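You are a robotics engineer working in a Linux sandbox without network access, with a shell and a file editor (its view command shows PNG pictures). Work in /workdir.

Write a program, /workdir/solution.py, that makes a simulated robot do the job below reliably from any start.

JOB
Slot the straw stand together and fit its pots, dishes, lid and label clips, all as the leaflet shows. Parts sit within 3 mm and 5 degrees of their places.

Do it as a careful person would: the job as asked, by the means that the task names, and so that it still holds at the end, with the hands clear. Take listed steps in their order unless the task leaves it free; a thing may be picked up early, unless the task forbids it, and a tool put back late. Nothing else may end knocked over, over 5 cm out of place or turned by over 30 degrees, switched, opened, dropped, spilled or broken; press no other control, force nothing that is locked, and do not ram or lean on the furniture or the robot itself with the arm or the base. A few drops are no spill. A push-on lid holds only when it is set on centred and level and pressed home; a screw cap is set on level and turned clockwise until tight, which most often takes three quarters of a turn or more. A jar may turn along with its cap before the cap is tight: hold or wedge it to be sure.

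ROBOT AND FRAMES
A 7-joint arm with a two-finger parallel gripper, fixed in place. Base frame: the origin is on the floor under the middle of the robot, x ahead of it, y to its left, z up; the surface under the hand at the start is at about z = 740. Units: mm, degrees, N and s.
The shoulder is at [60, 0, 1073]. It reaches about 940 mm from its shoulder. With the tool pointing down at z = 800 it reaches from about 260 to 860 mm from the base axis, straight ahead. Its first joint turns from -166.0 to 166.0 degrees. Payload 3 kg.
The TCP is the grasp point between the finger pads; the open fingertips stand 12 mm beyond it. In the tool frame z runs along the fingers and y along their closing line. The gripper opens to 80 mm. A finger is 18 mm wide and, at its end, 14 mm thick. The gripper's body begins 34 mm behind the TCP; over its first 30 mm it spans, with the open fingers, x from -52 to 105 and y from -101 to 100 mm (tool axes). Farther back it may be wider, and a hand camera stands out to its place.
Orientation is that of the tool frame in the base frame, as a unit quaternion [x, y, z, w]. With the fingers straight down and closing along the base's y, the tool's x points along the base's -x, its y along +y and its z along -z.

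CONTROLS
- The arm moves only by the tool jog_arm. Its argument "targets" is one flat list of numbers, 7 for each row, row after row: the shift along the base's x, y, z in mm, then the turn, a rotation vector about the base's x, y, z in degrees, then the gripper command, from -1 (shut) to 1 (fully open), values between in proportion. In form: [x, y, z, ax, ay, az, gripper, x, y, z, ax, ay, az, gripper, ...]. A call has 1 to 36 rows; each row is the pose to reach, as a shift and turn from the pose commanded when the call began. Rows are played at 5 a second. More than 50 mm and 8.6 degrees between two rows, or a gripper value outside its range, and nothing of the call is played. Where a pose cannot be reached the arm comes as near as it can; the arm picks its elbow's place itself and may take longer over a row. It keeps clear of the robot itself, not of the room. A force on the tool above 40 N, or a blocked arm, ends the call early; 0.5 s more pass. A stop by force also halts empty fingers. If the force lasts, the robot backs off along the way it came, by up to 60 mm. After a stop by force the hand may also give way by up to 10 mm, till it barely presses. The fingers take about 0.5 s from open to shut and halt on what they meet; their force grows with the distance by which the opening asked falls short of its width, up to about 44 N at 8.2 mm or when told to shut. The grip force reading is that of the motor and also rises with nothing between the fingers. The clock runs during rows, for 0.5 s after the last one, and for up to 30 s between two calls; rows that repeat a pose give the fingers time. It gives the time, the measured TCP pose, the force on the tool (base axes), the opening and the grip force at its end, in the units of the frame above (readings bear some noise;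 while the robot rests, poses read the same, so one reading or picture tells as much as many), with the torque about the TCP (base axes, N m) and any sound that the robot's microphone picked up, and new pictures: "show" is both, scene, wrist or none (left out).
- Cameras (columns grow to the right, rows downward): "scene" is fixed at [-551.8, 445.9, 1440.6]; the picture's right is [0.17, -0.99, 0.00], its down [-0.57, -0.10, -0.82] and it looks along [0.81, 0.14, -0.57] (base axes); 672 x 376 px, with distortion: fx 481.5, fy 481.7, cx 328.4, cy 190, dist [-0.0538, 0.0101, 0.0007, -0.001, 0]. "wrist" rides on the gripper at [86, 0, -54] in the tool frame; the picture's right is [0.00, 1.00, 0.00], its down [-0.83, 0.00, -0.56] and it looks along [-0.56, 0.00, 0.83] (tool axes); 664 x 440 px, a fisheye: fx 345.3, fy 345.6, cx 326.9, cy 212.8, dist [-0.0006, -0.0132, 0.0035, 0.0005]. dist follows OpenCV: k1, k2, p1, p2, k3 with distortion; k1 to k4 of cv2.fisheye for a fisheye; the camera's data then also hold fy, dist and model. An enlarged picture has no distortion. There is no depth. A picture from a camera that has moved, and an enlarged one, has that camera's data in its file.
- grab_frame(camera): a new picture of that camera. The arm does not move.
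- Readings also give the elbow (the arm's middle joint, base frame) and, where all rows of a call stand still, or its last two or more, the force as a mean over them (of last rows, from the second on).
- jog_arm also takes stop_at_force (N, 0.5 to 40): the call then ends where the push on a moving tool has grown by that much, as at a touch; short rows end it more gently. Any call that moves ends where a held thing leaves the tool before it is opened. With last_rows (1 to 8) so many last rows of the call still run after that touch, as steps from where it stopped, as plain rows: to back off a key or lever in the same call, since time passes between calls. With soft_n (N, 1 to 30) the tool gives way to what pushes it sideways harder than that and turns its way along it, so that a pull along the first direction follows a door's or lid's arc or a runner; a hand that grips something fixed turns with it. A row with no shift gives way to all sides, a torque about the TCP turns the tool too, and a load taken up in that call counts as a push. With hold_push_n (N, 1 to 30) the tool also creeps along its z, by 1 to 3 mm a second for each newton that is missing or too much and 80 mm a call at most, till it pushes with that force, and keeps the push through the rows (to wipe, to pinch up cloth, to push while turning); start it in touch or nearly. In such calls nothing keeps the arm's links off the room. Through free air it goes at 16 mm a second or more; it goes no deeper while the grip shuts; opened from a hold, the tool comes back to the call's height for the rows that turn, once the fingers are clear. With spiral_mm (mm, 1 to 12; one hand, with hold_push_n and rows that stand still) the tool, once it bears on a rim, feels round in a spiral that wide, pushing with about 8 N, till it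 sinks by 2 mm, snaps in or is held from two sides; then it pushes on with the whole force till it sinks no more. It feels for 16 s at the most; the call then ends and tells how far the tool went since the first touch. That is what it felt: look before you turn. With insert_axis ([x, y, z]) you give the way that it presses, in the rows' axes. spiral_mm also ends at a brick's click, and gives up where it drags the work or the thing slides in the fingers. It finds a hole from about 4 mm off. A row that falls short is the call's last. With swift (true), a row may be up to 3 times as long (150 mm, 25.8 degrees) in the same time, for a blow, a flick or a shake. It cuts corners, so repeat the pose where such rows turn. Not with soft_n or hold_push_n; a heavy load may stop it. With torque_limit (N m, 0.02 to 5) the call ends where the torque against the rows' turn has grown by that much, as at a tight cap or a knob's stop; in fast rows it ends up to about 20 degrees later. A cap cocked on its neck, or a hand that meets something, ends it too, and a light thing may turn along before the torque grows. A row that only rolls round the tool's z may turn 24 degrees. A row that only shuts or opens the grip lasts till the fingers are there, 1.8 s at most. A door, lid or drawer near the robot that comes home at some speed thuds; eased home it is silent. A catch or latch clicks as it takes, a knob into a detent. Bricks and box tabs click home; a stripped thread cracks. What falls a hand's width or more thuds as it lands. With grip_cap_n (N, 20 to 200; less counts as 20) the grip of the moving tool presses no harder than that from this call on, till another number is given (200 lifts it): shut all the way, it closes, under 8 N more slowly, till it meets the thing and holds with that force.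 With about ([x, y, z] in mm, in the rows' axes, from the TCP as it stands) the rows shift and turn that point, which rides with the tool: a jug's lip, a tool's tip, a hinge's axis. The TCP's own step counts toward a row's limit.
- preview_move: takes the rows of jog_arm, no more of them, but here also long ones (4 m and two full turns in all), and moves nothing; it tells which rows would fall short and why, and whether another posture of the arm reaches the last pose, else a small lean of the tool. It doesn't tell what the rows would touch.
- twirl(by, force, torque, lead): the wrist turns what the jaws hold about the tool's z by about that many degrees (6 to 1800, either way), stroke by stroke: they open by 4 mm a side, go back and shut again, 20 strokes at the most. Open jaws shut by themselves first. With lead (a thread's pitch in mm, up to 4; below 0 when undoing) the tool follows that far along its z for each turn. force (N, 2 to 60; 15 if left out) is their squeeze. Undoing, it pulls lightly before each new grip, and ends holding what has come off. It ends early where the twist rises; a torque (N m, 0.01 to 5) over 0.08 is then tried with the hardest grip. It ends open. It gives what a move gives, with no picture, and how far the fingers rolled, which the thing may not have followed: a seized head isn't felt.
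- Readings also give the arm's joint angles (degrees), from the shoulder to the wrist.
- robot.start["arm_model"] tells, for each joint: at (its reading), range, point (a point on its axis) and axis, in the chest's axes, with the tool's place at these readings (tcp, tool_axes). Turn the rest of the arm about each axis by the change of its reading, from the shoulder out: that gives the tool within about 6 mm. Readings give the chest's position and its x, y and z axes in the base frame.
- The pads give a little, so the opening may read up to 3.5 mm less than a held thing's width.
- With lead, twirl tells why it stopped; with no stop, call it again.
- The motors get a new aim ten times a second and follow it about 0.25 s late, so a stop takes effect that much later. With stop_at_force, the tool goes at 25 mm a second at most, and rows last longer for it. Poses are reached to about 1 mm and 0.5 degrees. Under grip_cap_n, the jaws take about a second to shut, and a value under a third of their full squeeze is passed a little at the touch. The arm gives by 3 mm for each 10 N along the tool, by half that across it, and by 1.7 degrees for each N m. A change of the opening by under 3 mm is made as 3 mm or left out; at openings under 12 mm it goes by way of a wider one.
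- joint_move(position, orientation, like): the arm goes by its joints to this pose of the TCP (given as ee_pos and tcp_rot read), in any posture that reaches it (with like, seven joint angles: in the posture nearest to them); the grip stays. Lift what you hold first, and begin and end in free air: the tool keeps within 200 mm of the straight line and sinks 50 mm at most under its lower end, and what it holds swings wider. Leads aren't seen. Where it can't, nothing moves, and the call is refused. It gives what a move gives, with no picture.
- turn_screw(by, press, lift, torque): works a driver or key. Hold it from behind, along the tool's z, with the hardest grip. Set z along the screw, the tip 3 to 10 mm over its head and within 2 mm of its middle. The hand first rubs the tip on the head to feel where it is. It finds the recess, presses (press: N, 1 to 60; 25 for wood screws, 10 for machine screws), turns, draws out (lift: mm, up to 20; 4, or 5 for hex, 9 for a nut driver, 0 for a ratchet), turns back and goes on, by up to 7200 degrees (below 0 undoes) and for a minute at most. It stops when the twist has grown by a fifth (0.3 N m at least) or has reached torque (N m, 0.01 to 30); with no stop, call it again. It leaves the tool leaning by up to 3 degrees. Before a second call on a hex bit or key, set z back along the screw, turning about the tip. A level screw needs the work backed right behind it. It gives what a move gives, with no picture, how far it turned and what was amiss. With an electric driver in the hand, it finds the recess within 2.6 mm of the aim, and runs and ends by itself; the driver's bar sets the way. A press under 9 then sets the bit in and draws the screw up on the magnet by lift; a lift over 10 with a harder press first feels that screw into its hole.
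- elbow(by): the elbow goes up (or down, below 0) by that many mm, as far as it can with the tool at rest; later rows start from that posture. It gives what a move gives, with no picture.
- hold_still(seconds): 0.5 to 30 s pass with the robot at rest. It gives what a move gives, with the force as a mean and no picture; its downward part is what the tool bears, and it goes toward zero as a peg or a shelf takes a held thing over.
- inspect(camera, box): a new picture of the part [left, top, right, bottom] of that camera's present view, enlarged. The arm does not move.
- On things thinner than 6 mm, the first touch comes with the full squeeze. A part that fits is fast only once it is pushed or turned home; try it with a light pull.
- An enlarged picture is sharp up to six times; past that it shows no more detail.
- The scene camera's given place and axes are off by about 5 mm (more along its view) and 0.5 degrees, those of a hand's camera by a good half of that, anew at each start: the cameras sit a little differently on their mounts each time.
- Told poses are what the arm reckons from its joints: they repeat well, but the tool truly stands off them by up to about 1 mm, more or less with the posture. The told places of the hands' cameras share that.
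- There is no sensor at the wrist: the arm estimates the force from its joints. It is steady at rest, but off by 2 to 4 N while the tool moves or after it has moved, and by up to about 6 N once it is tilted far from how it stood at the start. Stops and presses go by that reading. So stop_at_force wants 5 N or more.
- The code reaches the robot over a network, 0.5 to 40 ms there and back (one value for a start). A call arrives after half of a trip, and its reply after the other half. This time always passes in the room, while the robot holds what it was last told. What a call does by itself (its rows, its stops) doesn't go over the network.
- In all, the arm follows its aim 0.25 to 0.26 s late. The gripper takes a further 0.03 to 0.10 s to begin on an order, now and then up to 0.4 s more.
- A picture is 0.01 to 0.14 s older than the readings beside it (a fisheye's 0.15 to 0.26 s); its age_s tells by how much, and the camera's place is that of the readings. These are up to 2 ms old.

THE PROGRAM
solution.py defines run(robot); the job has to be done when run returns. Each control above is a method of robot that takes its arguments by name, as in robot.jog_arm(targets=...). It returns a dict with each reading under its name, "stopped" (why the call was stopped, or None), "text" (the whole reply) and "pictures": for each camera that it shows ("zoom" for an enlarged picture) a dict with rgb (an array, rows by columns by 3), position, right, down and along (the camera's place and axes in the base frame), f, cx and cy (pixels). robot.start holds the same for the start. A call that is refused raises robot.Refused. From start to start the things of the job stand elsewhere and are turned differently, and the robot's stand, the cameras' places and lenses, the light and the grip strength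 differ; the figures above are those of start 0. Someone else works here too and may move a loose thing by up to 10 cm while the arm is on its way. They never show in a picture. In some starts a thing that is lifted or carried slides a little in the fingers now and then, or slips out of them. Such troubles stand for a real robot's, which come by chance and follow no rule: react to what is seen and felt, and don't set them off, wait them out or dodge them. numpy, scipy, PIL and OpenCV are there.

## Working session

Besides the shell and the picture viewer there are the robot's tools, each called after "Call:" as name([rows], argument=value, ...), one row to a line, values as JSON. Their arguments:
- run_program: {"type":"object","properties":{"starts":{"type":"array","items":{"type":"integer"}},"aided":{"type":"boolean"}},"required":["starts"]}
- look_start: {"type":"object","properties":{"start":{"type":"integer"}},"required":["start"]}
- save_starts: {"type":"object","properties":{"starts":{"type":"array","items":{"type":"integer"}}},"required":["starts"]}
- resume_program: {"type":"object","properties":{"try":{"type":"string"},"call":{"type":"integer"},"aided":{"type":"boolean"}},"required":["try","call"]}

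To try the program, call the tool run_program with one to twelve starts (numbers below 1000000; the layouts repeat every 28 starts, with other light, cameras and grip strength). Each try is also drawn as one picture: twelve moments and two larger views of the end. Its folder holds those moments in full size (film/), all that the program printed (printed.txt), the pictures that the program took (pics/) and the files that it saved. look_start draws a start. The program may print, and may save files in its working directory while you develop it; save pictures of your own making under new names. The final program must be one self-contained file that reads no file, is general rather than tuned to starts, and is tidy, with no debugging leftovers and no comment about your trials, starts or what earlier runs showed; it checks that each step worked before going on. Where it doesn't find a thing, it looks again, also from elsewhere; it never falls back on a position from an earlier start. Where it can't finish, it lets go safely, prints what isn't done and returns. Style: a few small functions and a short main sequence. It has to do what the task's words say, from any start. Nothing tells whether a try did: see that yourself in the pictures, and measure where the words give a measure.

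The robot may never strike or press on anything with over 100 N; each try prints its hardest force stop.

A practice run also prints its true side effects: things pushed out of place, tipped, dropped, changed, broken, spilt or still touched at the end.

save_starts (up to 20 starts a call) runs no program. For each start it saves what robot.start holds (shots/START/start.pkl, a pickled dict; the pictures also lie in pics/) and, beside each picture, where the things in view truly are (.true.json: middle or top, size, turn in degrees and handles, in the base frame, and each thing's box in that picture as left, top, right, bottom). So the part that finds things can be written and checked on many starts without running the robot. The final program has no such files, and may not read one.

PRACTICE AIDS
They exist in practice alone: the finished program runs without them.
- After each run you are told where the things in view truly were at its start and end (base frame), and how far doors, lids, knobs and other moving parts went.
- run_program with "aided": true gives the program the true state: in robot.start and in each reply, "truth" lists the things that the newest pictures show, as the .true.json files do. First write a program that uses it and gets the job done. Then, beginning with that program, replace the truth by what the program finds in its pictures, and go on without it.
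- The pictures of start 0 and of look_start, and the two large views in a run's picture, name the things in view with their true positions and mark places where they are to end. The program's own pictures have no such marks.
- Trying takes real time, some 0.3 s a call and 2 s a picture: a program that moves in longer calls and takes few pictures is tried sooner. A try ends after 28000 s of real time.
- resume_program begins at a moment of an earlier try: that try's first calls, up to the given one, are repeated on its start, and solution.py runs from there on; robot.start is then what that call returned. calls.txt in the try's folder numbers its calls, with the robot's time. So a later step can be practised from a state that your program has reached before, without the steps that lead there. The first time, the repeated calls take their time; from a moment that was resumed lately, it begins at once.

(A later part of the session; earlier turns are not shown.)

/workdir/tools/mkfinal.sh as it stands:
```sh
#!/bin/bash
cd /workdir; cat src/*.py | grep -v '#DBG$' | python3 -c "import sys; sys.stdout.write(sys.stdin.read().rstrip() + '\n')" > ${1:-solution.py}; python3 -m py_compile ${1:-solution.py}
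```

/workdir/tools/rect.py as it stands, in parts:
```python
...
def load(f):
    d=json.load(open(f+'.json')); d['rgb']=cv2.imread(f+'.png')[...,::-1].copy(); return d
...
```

```bash
cd /workdir && cat src/f_bench.py
```

```text
# ---------------------------------------------------------------- keeping track of the things

ON_TABLE = (np.eye(4), (5, 5, 0.3, 0.05, 0.05, 5))
# How far a thing may be off its believed pose, as a rule and at the most:
STANDING = (2, 2, 0.3, 0.05, 0.05, 2), (5, 5, 0.1, 0.01, 0.01, 3)
HELD = (1, 0.4, 1, 0.5, 1, 0.5), (5, 0.7, 5, 0.5, 6, 0.5)
SEATED = (1.5, 1.5, 2, 1.5, 1.5, 1), (2, 2, 8, 2, 3, 1)
FOUND = 0.3  # the least score of a search that counts
SEEN, SURE = 0.55, 0.75  # the least share of its outline that shows a thing: where it is expected, and elsewhere


def corners_of(*things):
    return np.vstack([apply(thing.world(), thing.shape.corners) for thing in things])


def middle_of(thing):
    return apply(thing.world(), thing.shape.middle[None])[0]


def level(thing):
    """A level frame at the thing's middle, in the thing's own frame."""
    return inv(thing.world()) @ frame(*middle_of(thing))


def spots_round(middle, radius, step=10):
    grid = np.mgrid[-radius:radius:step, -radius:radius:step].reshape(2, -1).T
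    return middle[:2] + grid[norm(grid, axis=1) < radius]


class Bench:
    """The arm, and what is known of the things on the table."""

    def __init__(self, robot):
        self.arm, self.parts, self.things = Arm(robot), make_parts(), []
        self.grip = self.site = self.table = None
        self.base = Thing("base", base_shape(), "wood")
        self.leaflet = Thing("leaflet", leaflet_shape(), "white")
        self.rests = [Thing(f"{kind} rest", rest_shape(), "black") for kind in ("panel", "board")]
        for k, part in enumerate(self.parts[:6]):
            part.parent, part.pose = self.rests[k // 3], frame(0, 52 - 52 * (k % 3), 8)
        scene = robot.start["pictures"]["scene"]
        eye, along = np.array(scene["position"]), np.array(scene["along"])
        self.bearing = heading(eye + along * (TABLE_Z - eye[2]) / along[2] - SHOULDER)

    def group(self, thing):
        return [thing] + [part for part in self.parts if part.parent is thing]

    def others(self, *things):
        return [(other.shape, other.world()) for other in self.things if other not in things]

    def inland(self, spots):
        """How far the spots are from the table's edge."""
        return np.array([cv2.pointPolygonTest(self.table, spot, True) for spot in spots])

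    @contextmanager
    def foreseen(self, part, base_pose=None):
        """For planning: the table as it will be when it is this part's turn."""
        earlier = self.parts[:self.parts.index(part)]
        before = [(thing, thing.pose, thing.parent) for thing in [self.base] + earlier]
        self.base.pose = self.base.pose if base_pose is None else base_pose
        for other in earlier:
            other.pose, other.parent = other.seat, self.base
        yield
        for thing, pose, parent in before:
            thing.pose, thing.parent = pose, parent

    def held(self):
        return [part for part in self.parts if part.parent is HAND]

    def holds(self):
        """Whether the fingers stand as they do on the gripped part."""
        return abs(self.arm.gap - self.grip.width) < min(4.5, 0.7 * self.grip.width)

    def floor(self, goal):
        """The tool's height from which on the hand and its load pass over everything."""
        top = corners_of(*(thing for thing in self.things if thing not in self.held() + [self.leaflet]))[:, 2].max()
        load = np.vstack([hand_shape(80, True).corners] + [apply(part.pose, part.shape.corners) for part in self.held()])
        return max(top, TABLE_Z + 100) + 25 - min(rotate(pose, load)[:, 2].min() for pose in (HAND.pose, goal, DOWN))

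    def travel(self, goal):
        self.arm.travel(goal, self.floor(goal))

    def sweep(self, radius, shift):
        """Pictures of the whole table, and spots all over it."""
        views = []
        for bearing in self.bearing + shift + np.arange(-48, 49, 16):
            self.arm.travel(from_polar(radius, bearing, 1110, 90, -12, 24), 1050)
            views.append(self.arm.look())
        spots = spots_round(SHOULDER, 1150)
        offsets = spots - SHOULDER[:2]
        return views, spots[(norm(offsets, axis=1) > 300) & (abs(heading(offsets.T) - self.bearing) < 62)]

    def search(self, thing, views, spots, least=FOUND):
        """Looks for an upright thing together with what stands on it; tells whether it was found."""
        group = self.group(thing)
        shown = [member for member in group if member not in self.rests] or group
        shape = merged(*((t.shape, tuple((np.eye(4) if t is thing else t.pose).ravel())) for t in shown))
        known = [other for other in self.things if other not in group]
        reach, yaws = (1150, self.bearing + np.array([-50, 50])) if thing is self.leaflet else (960, (0, 360))
        spots = spots[norm(spots - SHOULDER[:2], axis=1) < reach]
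        pose, merit = standing_pose(shape, {member.colour for member in shown}, spots, yaws, views, known)
        log("search", thing.name, np.round([merit], 2), to_polar(pose)[:3].round(), round(heading(pose[:, 0]) - self.bearing))  #DBG
        if merit < least:
            return False
        thing.pose, thing.parent, self.things = pose, None, known + group
        return True

    def find(self, things, views, spots):
        """Finds each of the things, from elsewhere where these views don't show it."""
        for thing in things:
            places = [(540, -3), (660, 13)]
            while not self.search(thing, views, spots, least=0.15 if thing is self.leaflet else FOUND):
                if not places:
                    raise Mishap(f"the {thing.name} is not to be seen")
                views, spots = self.sweep(*places.pop())

    def calibrate(self):
        """Finds how the camera sits on the hand, from pictures of the base from all sides."""
        radius, bearing = to_polar(self.base.world())[:2]
        views = []
        for height, turn in ((1000, 180), (900, 180), (900, 90), (900, 0), (900, -90)):
            self.travel(from_polar(min(radius, 760), bearing, height, turn))
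            views.append(self.arm.look(corners_of(self.base)))
        freedom = {self.base: ON_TABLE, CAMERA: (np.eye(4), (3, 3, 3, 0.4, 0.4, 0.4))}
        share = fit([self.base], freedom, views, self.things, (8, 6, 5, 4, 3, 2, 1.2, 0.8, 0.5, 0.4, 0.4))
        note("calibrated", share, difference(LENS, CAMERA.pose), views[2], [self.base], self)  #DBG
        return share > 0.7

    def survey(self):
        """Finds all things, and calibrates the camera on the way."""
        for radius, shift in ((600, 5), (560, 13), (640, -3)):
            CAMERA.pose, self.things = LENS, []
            views, spots = self.sweep(radius, shift)
            View.cast = chroma(np.median(np.vstack([view.rgb[20:280, 200:460] for view in views]), (0, 1)))
            self.find([*self.rests[::-1], self.base], views, spots)
            if self.calibrate():
                self.find([*self.rests, *self.parts[6:8], *self.parts[10:], self.leaflet, *self.parts[8:10]], views, spots)
                self.table = table_outline(views, corners_of(*self.things), self.bearing)
                return
        raise Mishap("the base is not to be seen clearly")

    def look_at(self, point, radius, turn):
        """Brings the camera over what lies within radius of the point, with the hand at this turn."""
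        tool = from_polar(*to_polar(frame(*point))[:3], turn)
        slant = rotate(tool, np.array([-0.4, 0, 0.92]))
        pose = frame(*point - (tool @ LENS)[:3, 3]) @ tool
        distance = max(2.5 * radius, 170, (pose[2, 3] - self.floor(tool)) / slant[2])
        if not self.held():
            self.arm.opening = 80
            self.arm.unwind()
        self.travel(frame(*-distance * slant) @ pose)

    def circle(self, point, radius, points=None):
        """Pictures from four sides: whole ones, or enlarged ones of the points."""
        turns, views = [-90, 0, 90, 180], []
        for turn in turns if to_polar(HAND.pose)[3] < 45 else turns[::-1]:
            self.look_at(point, radius, turn)
            views.append(self.arm.look(points))
        return views

    def settle(self, thing, views):
        """Roughly fits a thing that lies on the table, with what it carries."""
        return fit(self.group(thing), {thing: (level(thing), (5, 5, 0.1, 0.05, 0.05, 5))}, views, self.things, (5, 3, 2, 1.2))

    def refresh(self, view):
        """Follows up the things in view, in case one has been moved."""
        for thing in [t for t in self.things if not t.parent and t is not self.leaflet]:
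            if view.shows(view.placing(thing), thing.shape, 30) and len(visible_edges(view, thing, self.things)) > 40:
                before = thing.pose
                share = self.settle(thing, [view])
                log("refresh", thing.name, round(share, 2), difference(before, thing.pose)[[0, 1, 5]])  #DBG
                if share < SEEN:
                    found = self.search(thing, [view], spots_round(before[:3, 3], 130))
                    if not found or self.settle(thing, [view]) < max(share + 0.15, SEEN):
                        thing.pose = before
                    log("refreshed", thing.name, difference(before, thing.pose)[[0, 1, 5]])  #DBG

    def likeliest(self, part, poses, views):
        """Gives the part that one of the poses, each fitted anew, that the views bear out best; tells its share."""
        best, middle = (-np.inf, 0.0, poses[0]), frame(*part.shape.middle)
        for part.pose in poses:
            with suppress(Lost):
                share = fit([part], {part: (middle, (5, 5, 5, 5, 5, 5))}, views, self.things, (4, 2.5, 1.5, 1, 0.6, 0.4))
                apart = min(norm(middle_of(part) - middle_of(other)) for other in self.things) > 5
                if apart and corners_of(part)[:, 2].min() > TABLE_Z - 6:
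                    best = max(best, (support(part, views, self.things), share, part.pose), key=lambda entry: entry[0])
                    log("pose", round(share, 2), round(support(part, views, self.things)), middle_of(part).round(), round(part.pose[2, 2], 2))  #DBG
        _, share, part.pose = best
        return share

    def hunt(self, thing, wide):
        """Finds a thing again, however it lies: near where it was, or on the whole table."""
        near = np.r_[middle_of(thing)[:2], TABLE_Z + 30]
        views, spots = self.circle(near, 130), spots_round(near, 280)
        if thing in self.parts:
            thing.attach(None)
            self.things = [other for other in self.things if other is not thing]
        self.refresh(views[0])
        if wide:
            more, spots = self.sweep(600, RANDOM.uniform(-3, 13))
            views += more
        spots = spots[(self.inland(spots) > -20) & (norm(spots - SHOULDER[:2], axis=1) < 950)]
        if not (self.locate(thing, views, spots) if thing in self.parts else self.search(thing, views, spots)):
            raise Lost(thing, f"the {thing.name} is not to be seen")

    def locate(self, part, views, spots):
        """Looks for a fallen part in the views and makes sure of it from close by; tells whether it was found."""
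        before, middle = part.pose, frame(*part.shape.middle)
        guesses = [before, self.base.pose @ part.seat] + [part.source] * (part.source is not None)
        self.likeliest(part, [*fallen_poses(part.shape, part.colour, spots, views, self.things), *guesses], views)
        close = self.circle(middle_of(part), part.shape.radius, corners_of(part))
        flips = [frame(), frame(yaw=180), frame(pitch=180), frame(roll=180)]
        share = self.likeliest(part, [part.pose @ middle @ flip @ inv(middle) for flip in flips], close)
        note("located", share, np.r_[middle_of(part), np.degrees(np.arccos(part.pose[2, 2]))], close[-1], [part], self)  #DBG
        if share < SURE:
            part.pose = before
            return False
        self.things.append(part)
        return True

    def measure(self, part):
        """Measures from close by where a loose part stands."""
        view, before = self.arm.look(corners_of(part)), part.pose
        share = refit_loose(part, level(part), STANDING, view, self.things)
        note("measured", share, difference(before, part.pose), view, [part], self)  #DBG
        if share < SEEN:
            part.pose = before
            raise Mishap("it is not where it was")

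    def find_stand(self, views, without=None):
        """Measures where the stand is."""
        before = self.base.pose
        self.base.pose = frame(*before[:2, 3], TABLE_Z, heading(before[:, 0]))
        shown = [member for member in self.group(self.base) if member is not without]
        share = refit(shown, self.base, np.eye(4), STANDING, views, self.things)
        note("stand", share, difference(before, self.base.pose)[[0, 1, 2, 5]], views[-1], self.group(self.base), self)  #DBG
        if share < SEEN:
            self.base.pose = before
            raise Lost(self.base, "the stand is not where it was")

    def sight(self, part, *others):
        """Measures how the part sits in the hand, in a picture that also shows the others."""
        view = self.arm.look(corners_of(part, *others))
        before = part.pose  #DBG
        if not self.holds():
            raise Mishap("it has slipped out")
        share = refit_loose(part, inv(part.pose), HELD, view, self.things)
        note("in hand", share, difference(before, part.pose), view, [part], self)  #DBG
        if share < 0.4:
            raise Mishap("it does not sit in the hand as it did")
        return view

    def is_home(self, part):
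        """Whether the part, as it was last measured, sits in its seat."""
        middle = frame(*part.shape.middle)
        offs = [difference(self.base.pose @ seat @ middle, part.world() @ middle) for seat in part.seats]
        return any(norm(off[:2]) < 2.8 and abs(off[2]) < 2.4 and norm(off[3:]) < 4 for off in offs)

    def check(self, part):
        """Makes sure that a part is home: in one picture, or else together with one from the other side."""
        turns = [to_polar(self.base.pose @ frame(yaw=yaw) @ DOWN)[3] for yaw in (55, 125)]
        part.attach(self.base)
        seat, views = min(part.seats, key=lambda seat: norm(difference(seat, part.pose))), []
        for turn in sorted(np.clip(turns, -100, 190), key=lambda turn: abs(turn - 45)):
            part.pose = seat
            self.look_at(middle_of(part), part.shape.radius, turn)
            views.append(self.arm.look(corners_of(part, self.base)))
            self.find_stand(views, part)
            share = refit([part], part, np.eye(4), SEATED, views, self.things)
            note("checked", share, difference(seat @ frame(*part.shape.middle), part.pose @ frame(*part.shape.middle)), views[-1], [part], self)  #DBG
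            if share > SEEN and self.is_home(part):
                part.pose = seat
                return
        raise Mishap("it is not home")
```

```bash
cd /workdir && cat src/g_work.py
```

```text
# ---------------------------------------------------------------- planning the moves

def plan_fitting(bench, part, start):
    """The best way to take the part from start into its seat in one grip."""
    plan = plan_move(part, part.grips, start, bench.base.pose @ part.seats, bench.others(part), part.drops)
    return plan._replace(seat=inv(bench.base.pose) @ plan.goal) if plan.grip else plan


def roominess(bench, part, pose, shifts):
    """How much room the part at this pose has after each of the shifts, less a cost for an awkward reach."""
    taken = KDTree(np.vstack([apply(place, shape.edges[::2, 0])[:, :2] for shape, place in bench.others(part)]))
    points = np.unique(np.round(apply(pose, part.shape.edges[:, 0])[:, :2] / 8), axis=0) * 8
    room = taken.query(points + shifts[:, None], distance_upper_bound=70)[0].min(1)
    middles = apply(pose, part.shape.middle[None])[:, :2] + shifts
    brink = np.maximum(part.shape.radius / 2 + 40 - bench.inland(middles), 0)
    return np.minimum(room, 70) - abs(norm(middles - SHOULDER[:2], axis=1) - 580) / 6 - 10 * brink


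def free_poses(bench, part, stances):
    """Roomy poses on the table for the part in these stances, turned any way; the best come first."""
    spots, found = spots_round(SHOULDER, 780, 20), []
    spots = spots[bench.inland(spots) > 50]
    for pose in (frame(z=TABLE_Z, yaw=yaw) @ standing for standing in stances for yaw in range(0, 360, 30)):
        merit = roominess(bench, part, pose, spots)
        for _ in range(3):
            spot = spots[merit.argmax()]
            found.append((merit.max(), frame(*spot) @ pose))
            merit -= 200 * (norm(spots - spot, axis=1) < 80)
    found.sort(key=lambda entry: -entry[0])
    return [pose for _, pose in found if clearance(part.shape, raised(pose, 9), bench.others(part)) > 8]


def plan_upright(bench, part, choice):
    """The best way to stand the part upright where it is easy to take on."""
    goals, best = free_poses(bench, part, part.stances[0]), NO_PLAN
    with bench.foreseen(part):
        onward = [min(plan_fitting(bench, part, goal).cost, 100) + k / 10 for k, goal in enumerate(goals)]
    for most in (min(onward, default=0) + slack for slack in (0.5, 2, 5, 20, 200)):
        if most < best.cost:
            handy = [goal for goal, cost in zip(goals, onward) if cost <= most]
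            plan = plan_move(part, choice, part.world(), handy, bench.others(part))
            best = min(best, plan._replace(cost=plan.cost + most), key=lambda plan: plan.cost)
    return best


def plan_turning(bench, part, choice, rank):
    """A way to set a fallen part down in a stance of this rank, from which a new grip turns it further up."""
    others = bench.others(part)
    goals, better = (free_poses(bench, part, part.stances[k]) for k in (rank, rank - 1))
    while (plan := plan_move(part, choice, part.world(), goals, others)).grip:
        if plan_move(part, part.grips + part.rescues, plan.goal, better, others).grip:
            break
        goals = [goal for goal in goals if goal is not plan.goal]
    return plan


def usable(bench, part, choice, *without):
    """Those of the grips that get at the part where it is, or that would without some things."""
    start, others = part.world(), bench.others(part, *without)
    return [grip for grip in choice if hand_cost(part, grip, start, others) < np.inf]


def plan_stopover(bench, part):
    """The best way to set the part down so that it is easier to take on."""
    choice = []
    for some in part.grips, part.rescues:
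        choice += usable(bench, part, some)
        if choice and (plan := plan_upright(bench, part, choice)).grip:
            return plan
    for rank in range(1, len(part.stances)):
        if (plan := plan_turning(bench, part, choice, rank)).grip:
            return plan
    raise Stuck("the hand can't get at it")


def in_the_way(bench, part):
    """The loose part, if there is one, whose removal lets the most grips get at this part."""
    near = [other for other in bench.parts if other is not part and other.parent is not bench.base
            and norm(middle_of(other) - middle_of(part)) < 250 and usable(bench, other, other.grips)]
    return max([None] + near, key=lambda other: len(usable(bench, part, part.grips + part.rescues, other)))


def laid_down(part):
    """The pose in which the part would lie if nothing propped it up."""
    pose = part.world()
    lying = max(sum(part.stances[1:], []), key=lambda other: other[2, :3] @ pose[2, :3])
    return frame(*middle_of(part)[:2], TABLE_Z, heading(rotate(pose, lying[0, :3]))) @ lying


def drag_ways(bench, part):
    """Ways to slide the part, as shifts from the end back to the start, that bump least and best free it."""
    pose, others = laid_down(part), bench.others(part)
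    shifts = np.array([shift for shift in spots_round(np.zeros(2), 260, 20) if norm(shift) > 30])
    ways = [[frame(*shift * share) for share in np.linspace(1, 0, int(norm(shift) / 15) + 1)] for shift in shifts]
    bumps = np.array([sum(clearance(part.shape, raised(step @ pose, 4), others) < 0 for step in way[:-1]) for way in ways])
    costs = 12 * bumps + norm(shifts, axis=1) / 10 - roominess(bench, part, pose, shifts)
    leaning = [grip for grip in part.rescues if 0.5 < -(pose @ grip.pose)[2, 2] < 0.9]
    trials = sorted(leaning, key=lambda grip: grip.cost)[:300:1 + min(len(leaning), 300) // 100]
    for k in np.argsort(costs)[:150]:
        costs[k] -= 100 * any(hand_cost(part, grip, ways[k][0] @ pose, others) < np.inf for grip in trials)
    return [ways[k] for k in np.argsort(costs) if costs[k] < 150]


def plan_drag(bench, part):
    """Where to lay the fingertips on a part, and the shift by which to slide it."""
    others = bench.others(part)
    length = part.world()[:3, 0] * part.shape.radius / 3
    for way, lean, lead, turn in product(drag_ways(bench, part), (0, 25, 45), (1, 0, 2, -1), range(-60, 151, 15)):
        spot = frame(*middle_of(part) + lead * np.sign(length @ way[0][:3, 3]) * length + (0, 0, 4))
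        tips = from_polar(*to_polar(spot)[:3], turn, *rotate(frame(yaw=-turn), np.array([0, -lean, 0]))[:2])
        tools = way @ raised(tips, lean / 7) @ frame(z=-12)
        if all(within_reach(tool) and clearance(hand_shape(0, True), tool, others) > 2 for tool in tools[::-1]):
            return tools[-1], way[0]
    raise Mishap("it can't be slid free")


def plan_next(bench, part):
    plan = plan_fitting(bench, part, part.world())
    return plan if plan.grip else plan_stopover(bench, part)


def fitting_cost(bench, part, base_pose):
    """How hard it will be to fit the part with the base at this pose."""
    with bench.foreseen(part, base_pose):
        plan, seated = plan_fitting(bench, part, part.world()), base_pose @ part.seat
        return plan.cost if plan.grip else 18 if plan_fitting(bench, part, seated).grip else 60


def shut_in(bench, part):
    """Whether the stand will bar the way to the part by the time that it is its turn."""
    with bench.foreseen(part):
        return not plan_move(part, part.grips, part.world(), [part.world()], bench.others(part)).grip


def arrange(bench):
    """Chooses which side of the base is the front; tells where to draw the base, if the arm is too short."""
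    here = bench.base.pose
    options = [(0, np.eye(4))] + [(20 + abs(yaw) / 5, inv(here) @ nearer(here, 43) @ frame(yaw=yaw)) for yaw in (0, 15, -15)]
    best = np.inf, None, None
    for (extra, shift), flip in product(options, (frame(), frame(yaw=180))):
        others = bench.others(bench.base)
        if extra < best[0] - 33 and (not extra or clearance(bench.base.shape, raised(here @ shift, 5), others) > 4):
            cost = extra + sum(fitting_cost(bench, part, here @ shift @ flip) for part in bench.parts)
            log("arrange", extra, round(cost, 1))  #DBG
            if cost < best[0]:
                best = cost, here @ flip, here @ shift @ flip if extra else None
    _, bench.base.pose, site = best
    return site


# ---------------------------------------------------------------- the work

def reach_for(bench, part, grip):
    """Brings the open fingers round the part."""
    arm = bench.arm
    arm.opening, bench.grip = opening_for(grip), grip
    bench.travel(backed_off(grip, part.world(), 35))
    bench.measure(part)
    over, tool, deepest = (backed_off(grip, part.world(), distance) for distance in (30, 0, -grip.push))
    arm.feel(straight(HAND.pose, over, 8) + straight(over, tool, 8), 10)
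    if norm(difference(HAND.pose, tool)[:3]) > 2:
        state("short %s" % difference(HAND.pose, tool).round(1), arm)  #DBG
        arm.feel(straight(HAND.pose, tool, 4), 10)
    if norm(difference(HAND.pose, tool)[:3]) > 3:
        raise Mishap("the hand met something")
    if grip.push:
        arm.line(deepest, 3)


def pick(bench, part, grip):
    """Grips the part and lifts it off."""
    try:
        reach_for(bench, part, grip)
        bench.arm.grip(grip.width - grip.squeeze)
        state("gripped %s" % difference(HAND.pose, part.world() @ grip.pose).round(1), bench.arm)  #DBG
        if not bench.holds():
            raise Mishap("the fingers missed it")
    except Mishap:
        part.distrust(grip)
        bench.arm.grip(opening_for(grip))
        bench.arm.follow(straight(HAND.pose, drawn_in(backed_off(grip, part.world(), 35)), 10), stop_at_force=15)
        raise
    part.source = part.world()
    part.pose, bench.grip = part.pose @ frame(roll=grip.tip), holding(grip)
    part.attach(HAND)
    bench.arm.lift(25)


def release(bench, part):
    """Lets the part go and takes the hand off it."""
    part.attach(None)
    bench.arm.grip(opening_for(bench.grip))
    way = backed_off(bench.grip, part.pose, 35) @ inv(part.pose @ bench.grip.pose)
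    bench.arm.line(drawn_in(way @ HAND.pose), 10)


def lower(bench, part, goal, leeway):
    """Sets the held part down by feel, from leeway mm above its goal."""
    tool = goal @ inv(part.pose)
    start = raised(tool, leeway)
    bench.arm.feel(straight(HAND.pose, start, 5) + straight(start, raised(tool, -8), 4), 8)
    state("set down %s" % difference(tool, HAND.pose).round(2), bench.arm)  #DBG
    release(bench, part)
    part.pose = goal


def set_down(bench, part, goal):
    """Stands the held part on the table."""
    bench.travel(raised(goal @ inv(part.pose), 25))
    bench.sight(part)
    if norm(difference(raised(goal, 25), part.world())[3:]) > 1.5:
        bench.arm.line(raised(goal @ inv(part.pose), 25))
        bench.sight(part)
    lower(bench, part, goal, 15)


def put_aside(bench, part):
    """Sets the held part down on the best free place that the present grip allows, however it sits in the hand."""
    goals = [(3 * rank + k / 10 + norm(difference(goal, part.world())) / 300, goal)
             for rank, stances in enumerate(part.stances) for k, goal in enumerate(free_poses(bench, part, stances))]
    others = bench.others(part)
    _, goal = min(goals or [(0, part.source)], key=lambda entry: entry[0] + hand_cost(part, bench.grip, entry[1], others))
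    bench.travel(raised(goal @ inv(part.pose), 90))
    lower(bench, part, goal, 90)


def drag(bench, part):
    """Slides a part over the table with the tips of the shut fingers."""
    arm, (tool, shift) = bench.arm, plan_drag(bench, part)
    arm.opening = 0
    bench.travel(raised(tool, part.shape.radius / 2))
    arm.feel(straight(HAND.pose, raised(tool, -10), 5), 6)
    state("touched %s %s" % (difference(tool, HAND.pose).round(1), shift[:2, 3].round()), arm)  #DBG
    part.pose, part.parent = shift @ part.world(), None
    arm.move(straight(HAND.pose, shift @ HAND.pose, 7), hold_push_n=8)
    state("dragged %s" % difference(shift @ tool, HAND.pose).round(1), arm)  #DBG


def ways_in(part, drop):
    """Ways into a seat, as poses relative to it. A panel goes corner first and up to the groove's end."""
    if part.name == "panel":
        steps = ((-2.5, 16, 4.3), (-2.5, 1.5, 4.3), (1.7, 1.5, 4.3), (2.1, 1.5, 2), (2.1, 1.5, 0), (2.1, -6, 0))
        return [[frame(end * (67 + along), 0, height, pitch=end * tip) @ frame(-67 * end) for along, height, tip in steps]
                for end in (1, -1)]
    if part.name == "lid":
        return [[frame(0, -2, 34), frame(0, -2, 16), frame(z=11), frame(z=-6)]]
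    return [[frame(z=part.entry + 6), frame(z=drop + 5), frame(z=drop or -6)]]


def insert(bench, part, seat, drop):
    """Lines the held part up over its seat and lowers it in; presses it home where it clicks in or binds."""
    def tool_at(offset):
        return bench.base.pose @ part.seat @ offset @ inv(part.seat) @ seat @ inv(part.pose)

    def height():
        return HAND.pose[2, 3] - tool_at(frame(z=drop))[2, 3]

    arm = bench.arm
    way = min(ways_in(part, drop), key=lambda way: norm(wrist_of(tool_at(way[0]))))
    bench.travel(raised(tool_at(way[0]), max(bench.floor(tool_at(way[0])) - tool_at(way[0])[2, 3], 0)))
    bench.find_stand([bench.sight(part, bench.base)])
    for attempt in (1, 2, 3):
        for _ in range(3):
            arm.line(tool_at(way[0]))
            bench.find_stand([bench.sight(part, bench.base)])
            if norm(difference(HAND.pose, tool_at(way[0]))) < 1.5:
                break
        stops = [HAND.pose] + [tool_at(offset) for offset in way[:-1]] + [nearer(tool_at(way[-1]), SKID)]
        arm.feel([pose for start, end in zip(stops, stops[1:]) for pose in straight(start, end, 2.5 if end is stops[-1] else 4)], 10)
        state("lowered %s" % difference(tool_at(np.eye(4)), HAND.pose).round(2), arm)  #DBG
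        if height() + drop < part.entry - 2 and (part.press or height() > 2.5):
            poses = [HAND.pose] if part.press else wiggle(raised(HAND.pose, -3), 1 + attempt / 4)
            poses += straight(poses[-1], nearer(tool_at(frame(z=drop or -15)), 2 * SKID), 3)
            arm.feel(poses, min(attempt * part.press, 38) or 20)
            state("pressed %s" % difference(tool_at(np.eye(4)), HAND.pose).round(2), arm)  #DBG
        if height() < 2.5:
            return
        arm.lift(tool_at(way[0])[2, 3] - HAND.pose[2, 3])
    raise Mishap("it does not go in")


def fetch(bench, part, planner):
    """Has a fresh look at the part and its neighbours, picks it up as planned, and returns the plan."""
    for _ in range(4):
        plan, before = planner(bench, part), part.world()
        bench.look_at(middle_of(part), part.shape.radius, to_polar(before @ plan.grip.pose)[3])
        bench.refresh(bench.arm.look())
        if norm(difference(before, part.world())) < 10:
            log("==", part.name, "fit" if plan.seat is not None else "stopover %.1f" % plan.goal[2, 2], round(plan.cost, 1), round(plan.grip.width), "tip" * bool(plan.grip.tip), plan.grip.pose[:3, 3].round(), plan.drop, to_polar(part.world() @ plan.grip.pose).round(), to_polar(plan.goal @ plan.grip.pose).round())  #DBG
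            pick(bench, part, plan.grip)
            return plan
    raise Mishap("it does not stay put")


def bring_in(bench, part):
    set_down(bench, part, fetch(bench, part, plan_stopover).goal)


def draw_in_stand(bench):
    """Slides the stand nearer by the panel that the hand still holds."""
    bench.arm.lift(2)
    start = HAND.pose
    bench.arm.feel(straight(start, bench.site @ inv(bench.base.pose) @ start, 4), 25)
    state("drawn in %s" % difference(start, HAND.pose).round(1), bench.arm)  #DBG
    moved = HAND.pose @ inv(start) @ bench.base.pose
    bench.base.pose, bench.site = frame(*moved[:2, 3], TABLE_Z, heading(moved[:, 0])), None


def install(bench, part):
    """Takes one part to its seat, by way of handier places if need be, and checks how it sits."""
    for _ in range(6):
        if bench.is_home(part):
            return bench.check(part)
        plan = fetch(bench, part, plan_next)
        if plan.seat is None:
            set_down(bench, part, plan.goal)
            continue
        insert(bench, part, plan.seat, plan.drop)
        if bench.site is not None:
            draw_in_stand(bench)
        release(bench, part)
        part.pose = bench.base.pose @ plan.seat
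    raise Mishap("no grip takes it to its seat")


def make_room(bench, part):
    """Takes away what bars the way to the part, or else slides the part free."""
    if neighbour := in_the_way(bench, part):
        persevere(bring_in, bench, neighbour)
    else:
        drag(bench, part)


def recover(bench, part, trouble, wide):
    """Frees the hand after a mishap, and finds again what may have moved."""
    if part.parent is HAND and not bench.holds():
        part.attach(None)
    if isinstance(trouble, Stuck):
        make_room(bench, part)
    bench.arm.lift(max(bench.floor(HAND.pose) - HAND.pose[2, 3], 0))
    if isinstance(trouble, Lost) and trouble.thing not in bench.parts:
        bench.hunt(trouble.thing, wide)
    if part.parent is HAND:
        put_aside(bench, part)
    bench.hunt(part, wide)


def persevere(step, bench, part):
    """Does a step with a part, and after a mishap recovers and tries again."""
    trouble, misses = None, 0
    for _ in range(12):
        try:
            if trouble:
                misses += 1
                recover(bench, part, trouble, misses % 2 == 0)
                misses = 0
            return step(bench, part)
        except (Mishap, bench.arm.robot.Refused) as mishap:
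            print(f"{part.name}: {mishap}")
            trouble = mishap
        if misses == 6:
            break
    raise Mishap(f"the {part.name} could not be placed")


def withdraw(bench):
    """Sets down what the hand still holds, and takes the hand up and away."""
    with suppress(Mishap):
        bench.arm.lift(max(1000 - HAND.pose[2, 3], 0))
    for part in bench.held():
        with suppress(Mishap):
            put_aside(bench, part)
    with suppress(Mishap):
        bench.arm.lift(1050 - HAND.pose[2, 3])


def run(robot):
    bench, done = Bench(robot), []
    try:
        bench.survey()
        bench.site = arrange(bench)
        for part in bench.parts[6:]:
            if shut_in(bench, part):
                persevere(bring_in, bench, part)
        for part in bench.parts:
            persevere(install, bench, part)
            done.append(part)
        print("The stand is built.")
    except Exception as trouble:
        log(traceback.format_exc())  #DBG
        print(f"Stopped: {trouble}. Not fitted:", ", ".join(part.name for part in bench.parts if part not in done))
    withdraw(bench)
```

```bash
cd /workdir && tools/mkfinal.sh && python3 /tmp/lint.py; wc -l solution.py; grep -n "DBG\|log(\|note(\|state(" solution.py | head; ls shots/20 shots/20/pics; python3 - <<'E'
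import json
d=json.load(open('/workdir/shots/20/pics/000_scene.true.json'))
print(type(d)); 
for t in (d if isinstance(d,list) else d.get('things',d)):
    print(str(t)[:200])
E
ls runs/028_start20 runs/028_start20/pics | head -40
```

```text
unused top {'run'}
unused attrs set()
167 functions; longest [(28, 'insert'), (26, 'leap'), (23, 'fit'), (19, 'scores'), (19, '__init__'), (16, 'pick')]
long lines [133, 133, 127, 126, 125, 125, 125, 124]
[]
1640 solution.py
307:    return -np.diff(np.log(rgb + 3))
503:        slopes = [cv2.Sobel(np.log(view.rgb + 20), cv2.CV_32F, *order) / 8 for order in ((1, 0), (0, 1))]
608:        total += np.diff(np.log(sample(view.rgb, pixels) + 10), axis=0) * seen[1:] * seen[:-1]
shots/20:
pics
start.pkl

shots/20/pics:
000_scene.json
000_scene.png
000_scene.true.json
000_wrist.json
000_wrist.png
000_wrist.true.json
<class 'dict'>
{'name': 'stand base', 'centre': [721.0, 444.0, 749.0], 'size': [216.0, 156.0, 18.0], 'yaw': -112.0, 'tilt': 0, 'foot_top_z': [740.0, 758.0], 'box': [342, 169, 433, 244]}
{'name': 'cross panel', 'centre': [470.0, 652.0, 798.0], 'size': [8.0, 134.0, 100.0], 'yaw': -66.0, 'tilt': 0, 'foot_top_z': [748.0, 848.0], 'box': [278, 117, 324, 157]}
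{'name': 'low slotted board', 'centre': [808.0, 188.0, 766.0], 'size': [204.0, 8.0, 36.0], 'yaw': -38.0, 'tilt': 0, 'foot_top_z': [748.0, 784.0], 'box': [392, 251, 483, 321]}
{'name': 'cross panel', 'centre': [491.0, 604.0, 798.0], 'size': [8.0, 134.0, 100.0], 'yaw': -66.0, 'tilt': 0, 'foot_top_z': [748.0, 848.0], 'box': [282, 126, 330, 167]}
{'name': 'medium slotted board', 'centre': [840.0, 229.0, 781.0], 'size': [204.0, 8.0, 66.0], 'yaw': -38.0, 'tilt': 0, 'foot_top_z': [748.0, 814.0], 'box': [406, 228, 499, 305]}
{'name': 'cross panel', 'centre': [513.0, 557.0, 798.0], 'size': [8.0, 134.0, 100.0], 'yaw': -66.0, 'tilt': 0, 'foot_top_z': [748.0, 848.0], 'box': [287, 136, 336, 177]}
{'name': 'tall slotted board', 'centre': [873.0, 270.0, 808.0], 'size': [204.0, 8.0, 120.0], 'yaw': -38.0, 'tilt': 0, 'foot_top_z': [748.0, 868.0], 'box': [421, 198, 519, 289]}
{'name': 'green straw pot', 'centre': [414.0, 446.0, 790.0], 'size': [74.0, 52.0, 100.0], 'yaw': -31.0, 'tilt': 0, 'foot_top_z': [740.0, 840.0], 'box': [248, 157, 284, 207]}
{'name': 'sugar dish', 'centre': [626.0, 269.0, 763.0], 'size': [74.0, 36.0, 46.0], 'yaw': -45.0, 'tilt': 0, 'foot_top_z': [740.0, 786.0], 'box': [331, 230, 364, 268]}
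{'name': 'green label clip', 'centre': [347.0, 552.0, 757.0], 'size': [62.0, 15.0, 34.0], 'yaw': 73.0, 'tilt': 0, 'foot_top_z': [740.0, 774.0], 'box': [243, 155, 260, 179]}
{'name': 'yellow straw pot', 'centre': [220.0, 569.0, 790.0], 'size': [74.0, 52.0, 100.0], 'yaw': 61.0, 'tilt': 0, 'foot_top_z': [740.0, 840.0], 'box': [188, 127, 224, 173]}
{'name': 'sugar dish', 'centre': [698.0, 83.0, 763.0], 'size': [74.0, 36.0, 46.0], 'yaw': 129.0, 'tilt': 0, 'foot_top_z': [740.0, 786.0], 'box': [361, 301, 399, 350]}
{'name': 'yellow label clip', 'centre': [395.0, 715.0, 757.0], 'size': [62.0, 15.0, 34.0], 'yaw': 64.0, 'tilt': 0, 'foot_top_z': [740.0, 774.0], 'box': [272, 126, 288, 145]}
{'name': 'dish lid', 'centre': [422.0, 315.0, 754.0], 'size': [74.0, 36.0, 29.0], 'yaw': -47.0, 'tilt': 0, 'foot_top_z': [740.0, 769.0], 'box': [246, 219, 275, 245]}
runs/028_start20:
calls.txt
film
film.png
pics
printed.txt
solution.py

runs/028_start20/pics:
000_scene.json
000_scene.png
000_wrist.json
000_wrist.png
005_wrist.json
005_wrist.png
009_wrist.json
009_wrist.png
012_wrist.json
012_wrist.png
016_wrist.json
016_wrist.png
019_wrist.json
019_wrist.png
023_wrist.json
023_wrist.png
026_wrist.json
026_wrist.png
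031_zoom.json
031_zoom.png
035_zoom.json
035_zoom.png
040_zoom.json
040_zoom.png
045_zoom.json
045_zoom.png
050_zoom.json
050_zoom.png
057_wrist.json
057_wrist.png
060_zoom.json
```

```bash
cd /workdir && python3 - <<'E'
import json, glob
from PIL import Image
ims=[]
for s in [20,21,22,23,24,25,26,27]:
    f=sorted(glob.glob(f'runs/028_start{s}/pics/0[0-2]*_wrist.png'))
    print(s,len(f))
    ims.append(Image.open(f[4]).convert('RGB').crop((0,0,664,300)))
W=Image.new('RGB',(664*2,300*4))
for k,i in enumerate(ims): W.paste(i,((k%2)*664,(k//2)*300))
W.save('/tmp/leaf_m.png')
ims=[]
for s in range(20,28):
    ims.append(Image.open(f'shots/{s}/pics/000_scene.png').convert('RGB'))
W=Image.new('RGB',(672*2,376*4))
for k,i in enumerate(ims): W.paste(i,((k%2)*672,(k//2)*376))
W.save('/tmp/leaf_s.png')
E
```

```text
20 8
21 8
22 8
23 8
24 8
25 8
26 8
27 8
```

View /tmp/leaf_s.png

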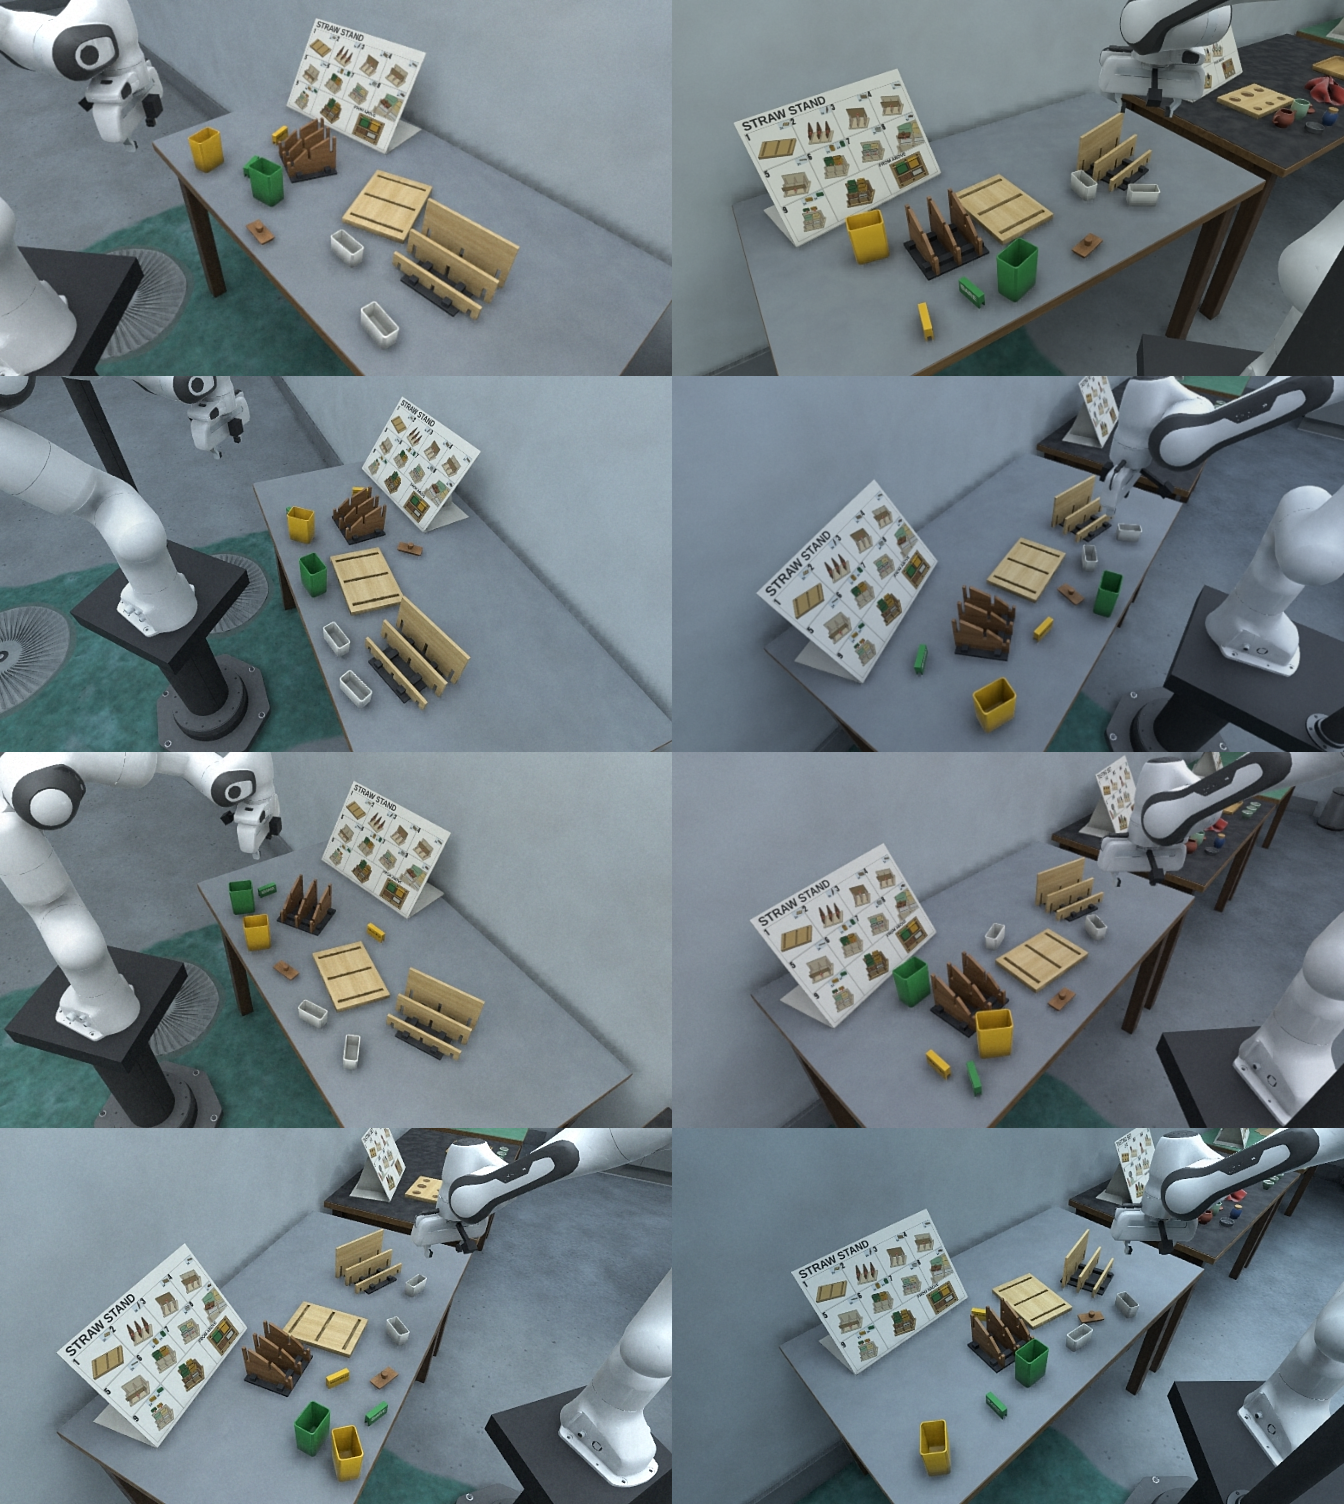

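```bash
cd /workdir && python3 - <<'E'
import json, glob, cv2, numpy as np
from PIL import Image
# reference leaflet: rectify by feature matching against one good wrist picture
def best_pics(s):
    ds=sorted(glob.glob(f'runs/*_start*'))
    ds=[d for d in ds if d.split('start')[-1].isdigit() and int(d.split('start')[-1])%28==s and glob.glob(d+'/pics/02*_wrist.png')]
    return sorted(glob.glob(ds[-1]+'/pics/0[0-2]*_wrist.png'))[1:8] if ds else []
def undist(f):
    j=json.load(open(f.replace('.png','.json')))
    im=cv2.imread(f)
    K=np.array([[j['f'],0,j['cx']],[0,j.get('fy',j['f']),j['cy']],[0,0,1.]])
    P=K.copy(); P[:2]*=2; P[0,2]+=200;P[1,2]+=200
    m=cv2.fisheye.initUndistortRectifyMap(K,np.array(j['dist'],float),np.eye(3),P,(1728,1000),cv2.CV_32FC1)
    return cv2.remap(im,*m,cv2.INTER_CUBIC)
ref=cv2.imread('shots/21/pics/000_scene.png')
H=cv2.getPerspectiveTransform(np.float32([[62,123],[226,69],[268,172],[125,246]]),np.float32([[0,0],[420,0],[420,297],[0,297]]))
ref=cv2.warpPerspective(ref,H,(420,297),flags=cv2.INTER_CUBIC)
sift=cv2.SIFT_create(contrastThreshold=0.02); k0,d0=sift.detectAndCompute(ref,None)
out=[]
for s in range(28):
    best=(0,None)
    for f in best_pics(s)+[f'shots/{s}/pics/000_scene.png']:
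        im=undist(f) if 'wrist' in f else cv2.resize(cv2.imread(f),None,fx=2,fy=2,interpolation=cv2.INTER_CUBIC)
        k,d=sift.detectAndCompute(im,None)
        m=[a for a,b in cv2.BFMatcher().knnMatch(d0,d,k=2) if a.distance<0.8*b.distance]
        if len(m)<8: continue
        Hh,inl=cv2.findHomography(np.float32([k[a.trainIdx].pt for a in m]),np.float32([k0[a.queryIdx].pt for a in m]),cv2.RANSAC,4)
        if Hh is not None and inl.sum()>best[0]: best=(inl.sum(),cv2.warpPerspective(im,Hh,(420,297),flags=cv2.INTER_CUBIC))
    print(s,best[0],end='; ')
    t=best[1] if best[1] is not None else np.zeros((297,420,3),np.uint8)
    t=cv2.resize(t[190:297,280:420],None,fx=1.5,fy=1.5,interpolation=cv2.INTER_CUBIC)
    cv2.putText(t,str(s),(2,14),0,0.5,(0,0,255),1)
    out.append(t)
cv2.imwrite('/tmp/leaf_r.png',np.vstack([np.hstack(out[i:i+7]) for i in range(0,28,7)]))
E
```

```text
0 379; 1 302; 2 158; 3 289; 4 169; 5 227; 6 208; 7 204; 8 350; 9 181; 10 412; 11 218; 12 197; 13 248; 14 348; 15 342; 16 188; 17 155; 18 246; 19 217; 20 211; 21 875; 22 206; 23 292; 24 181; 25 295; 26 345; 27 318; 
```

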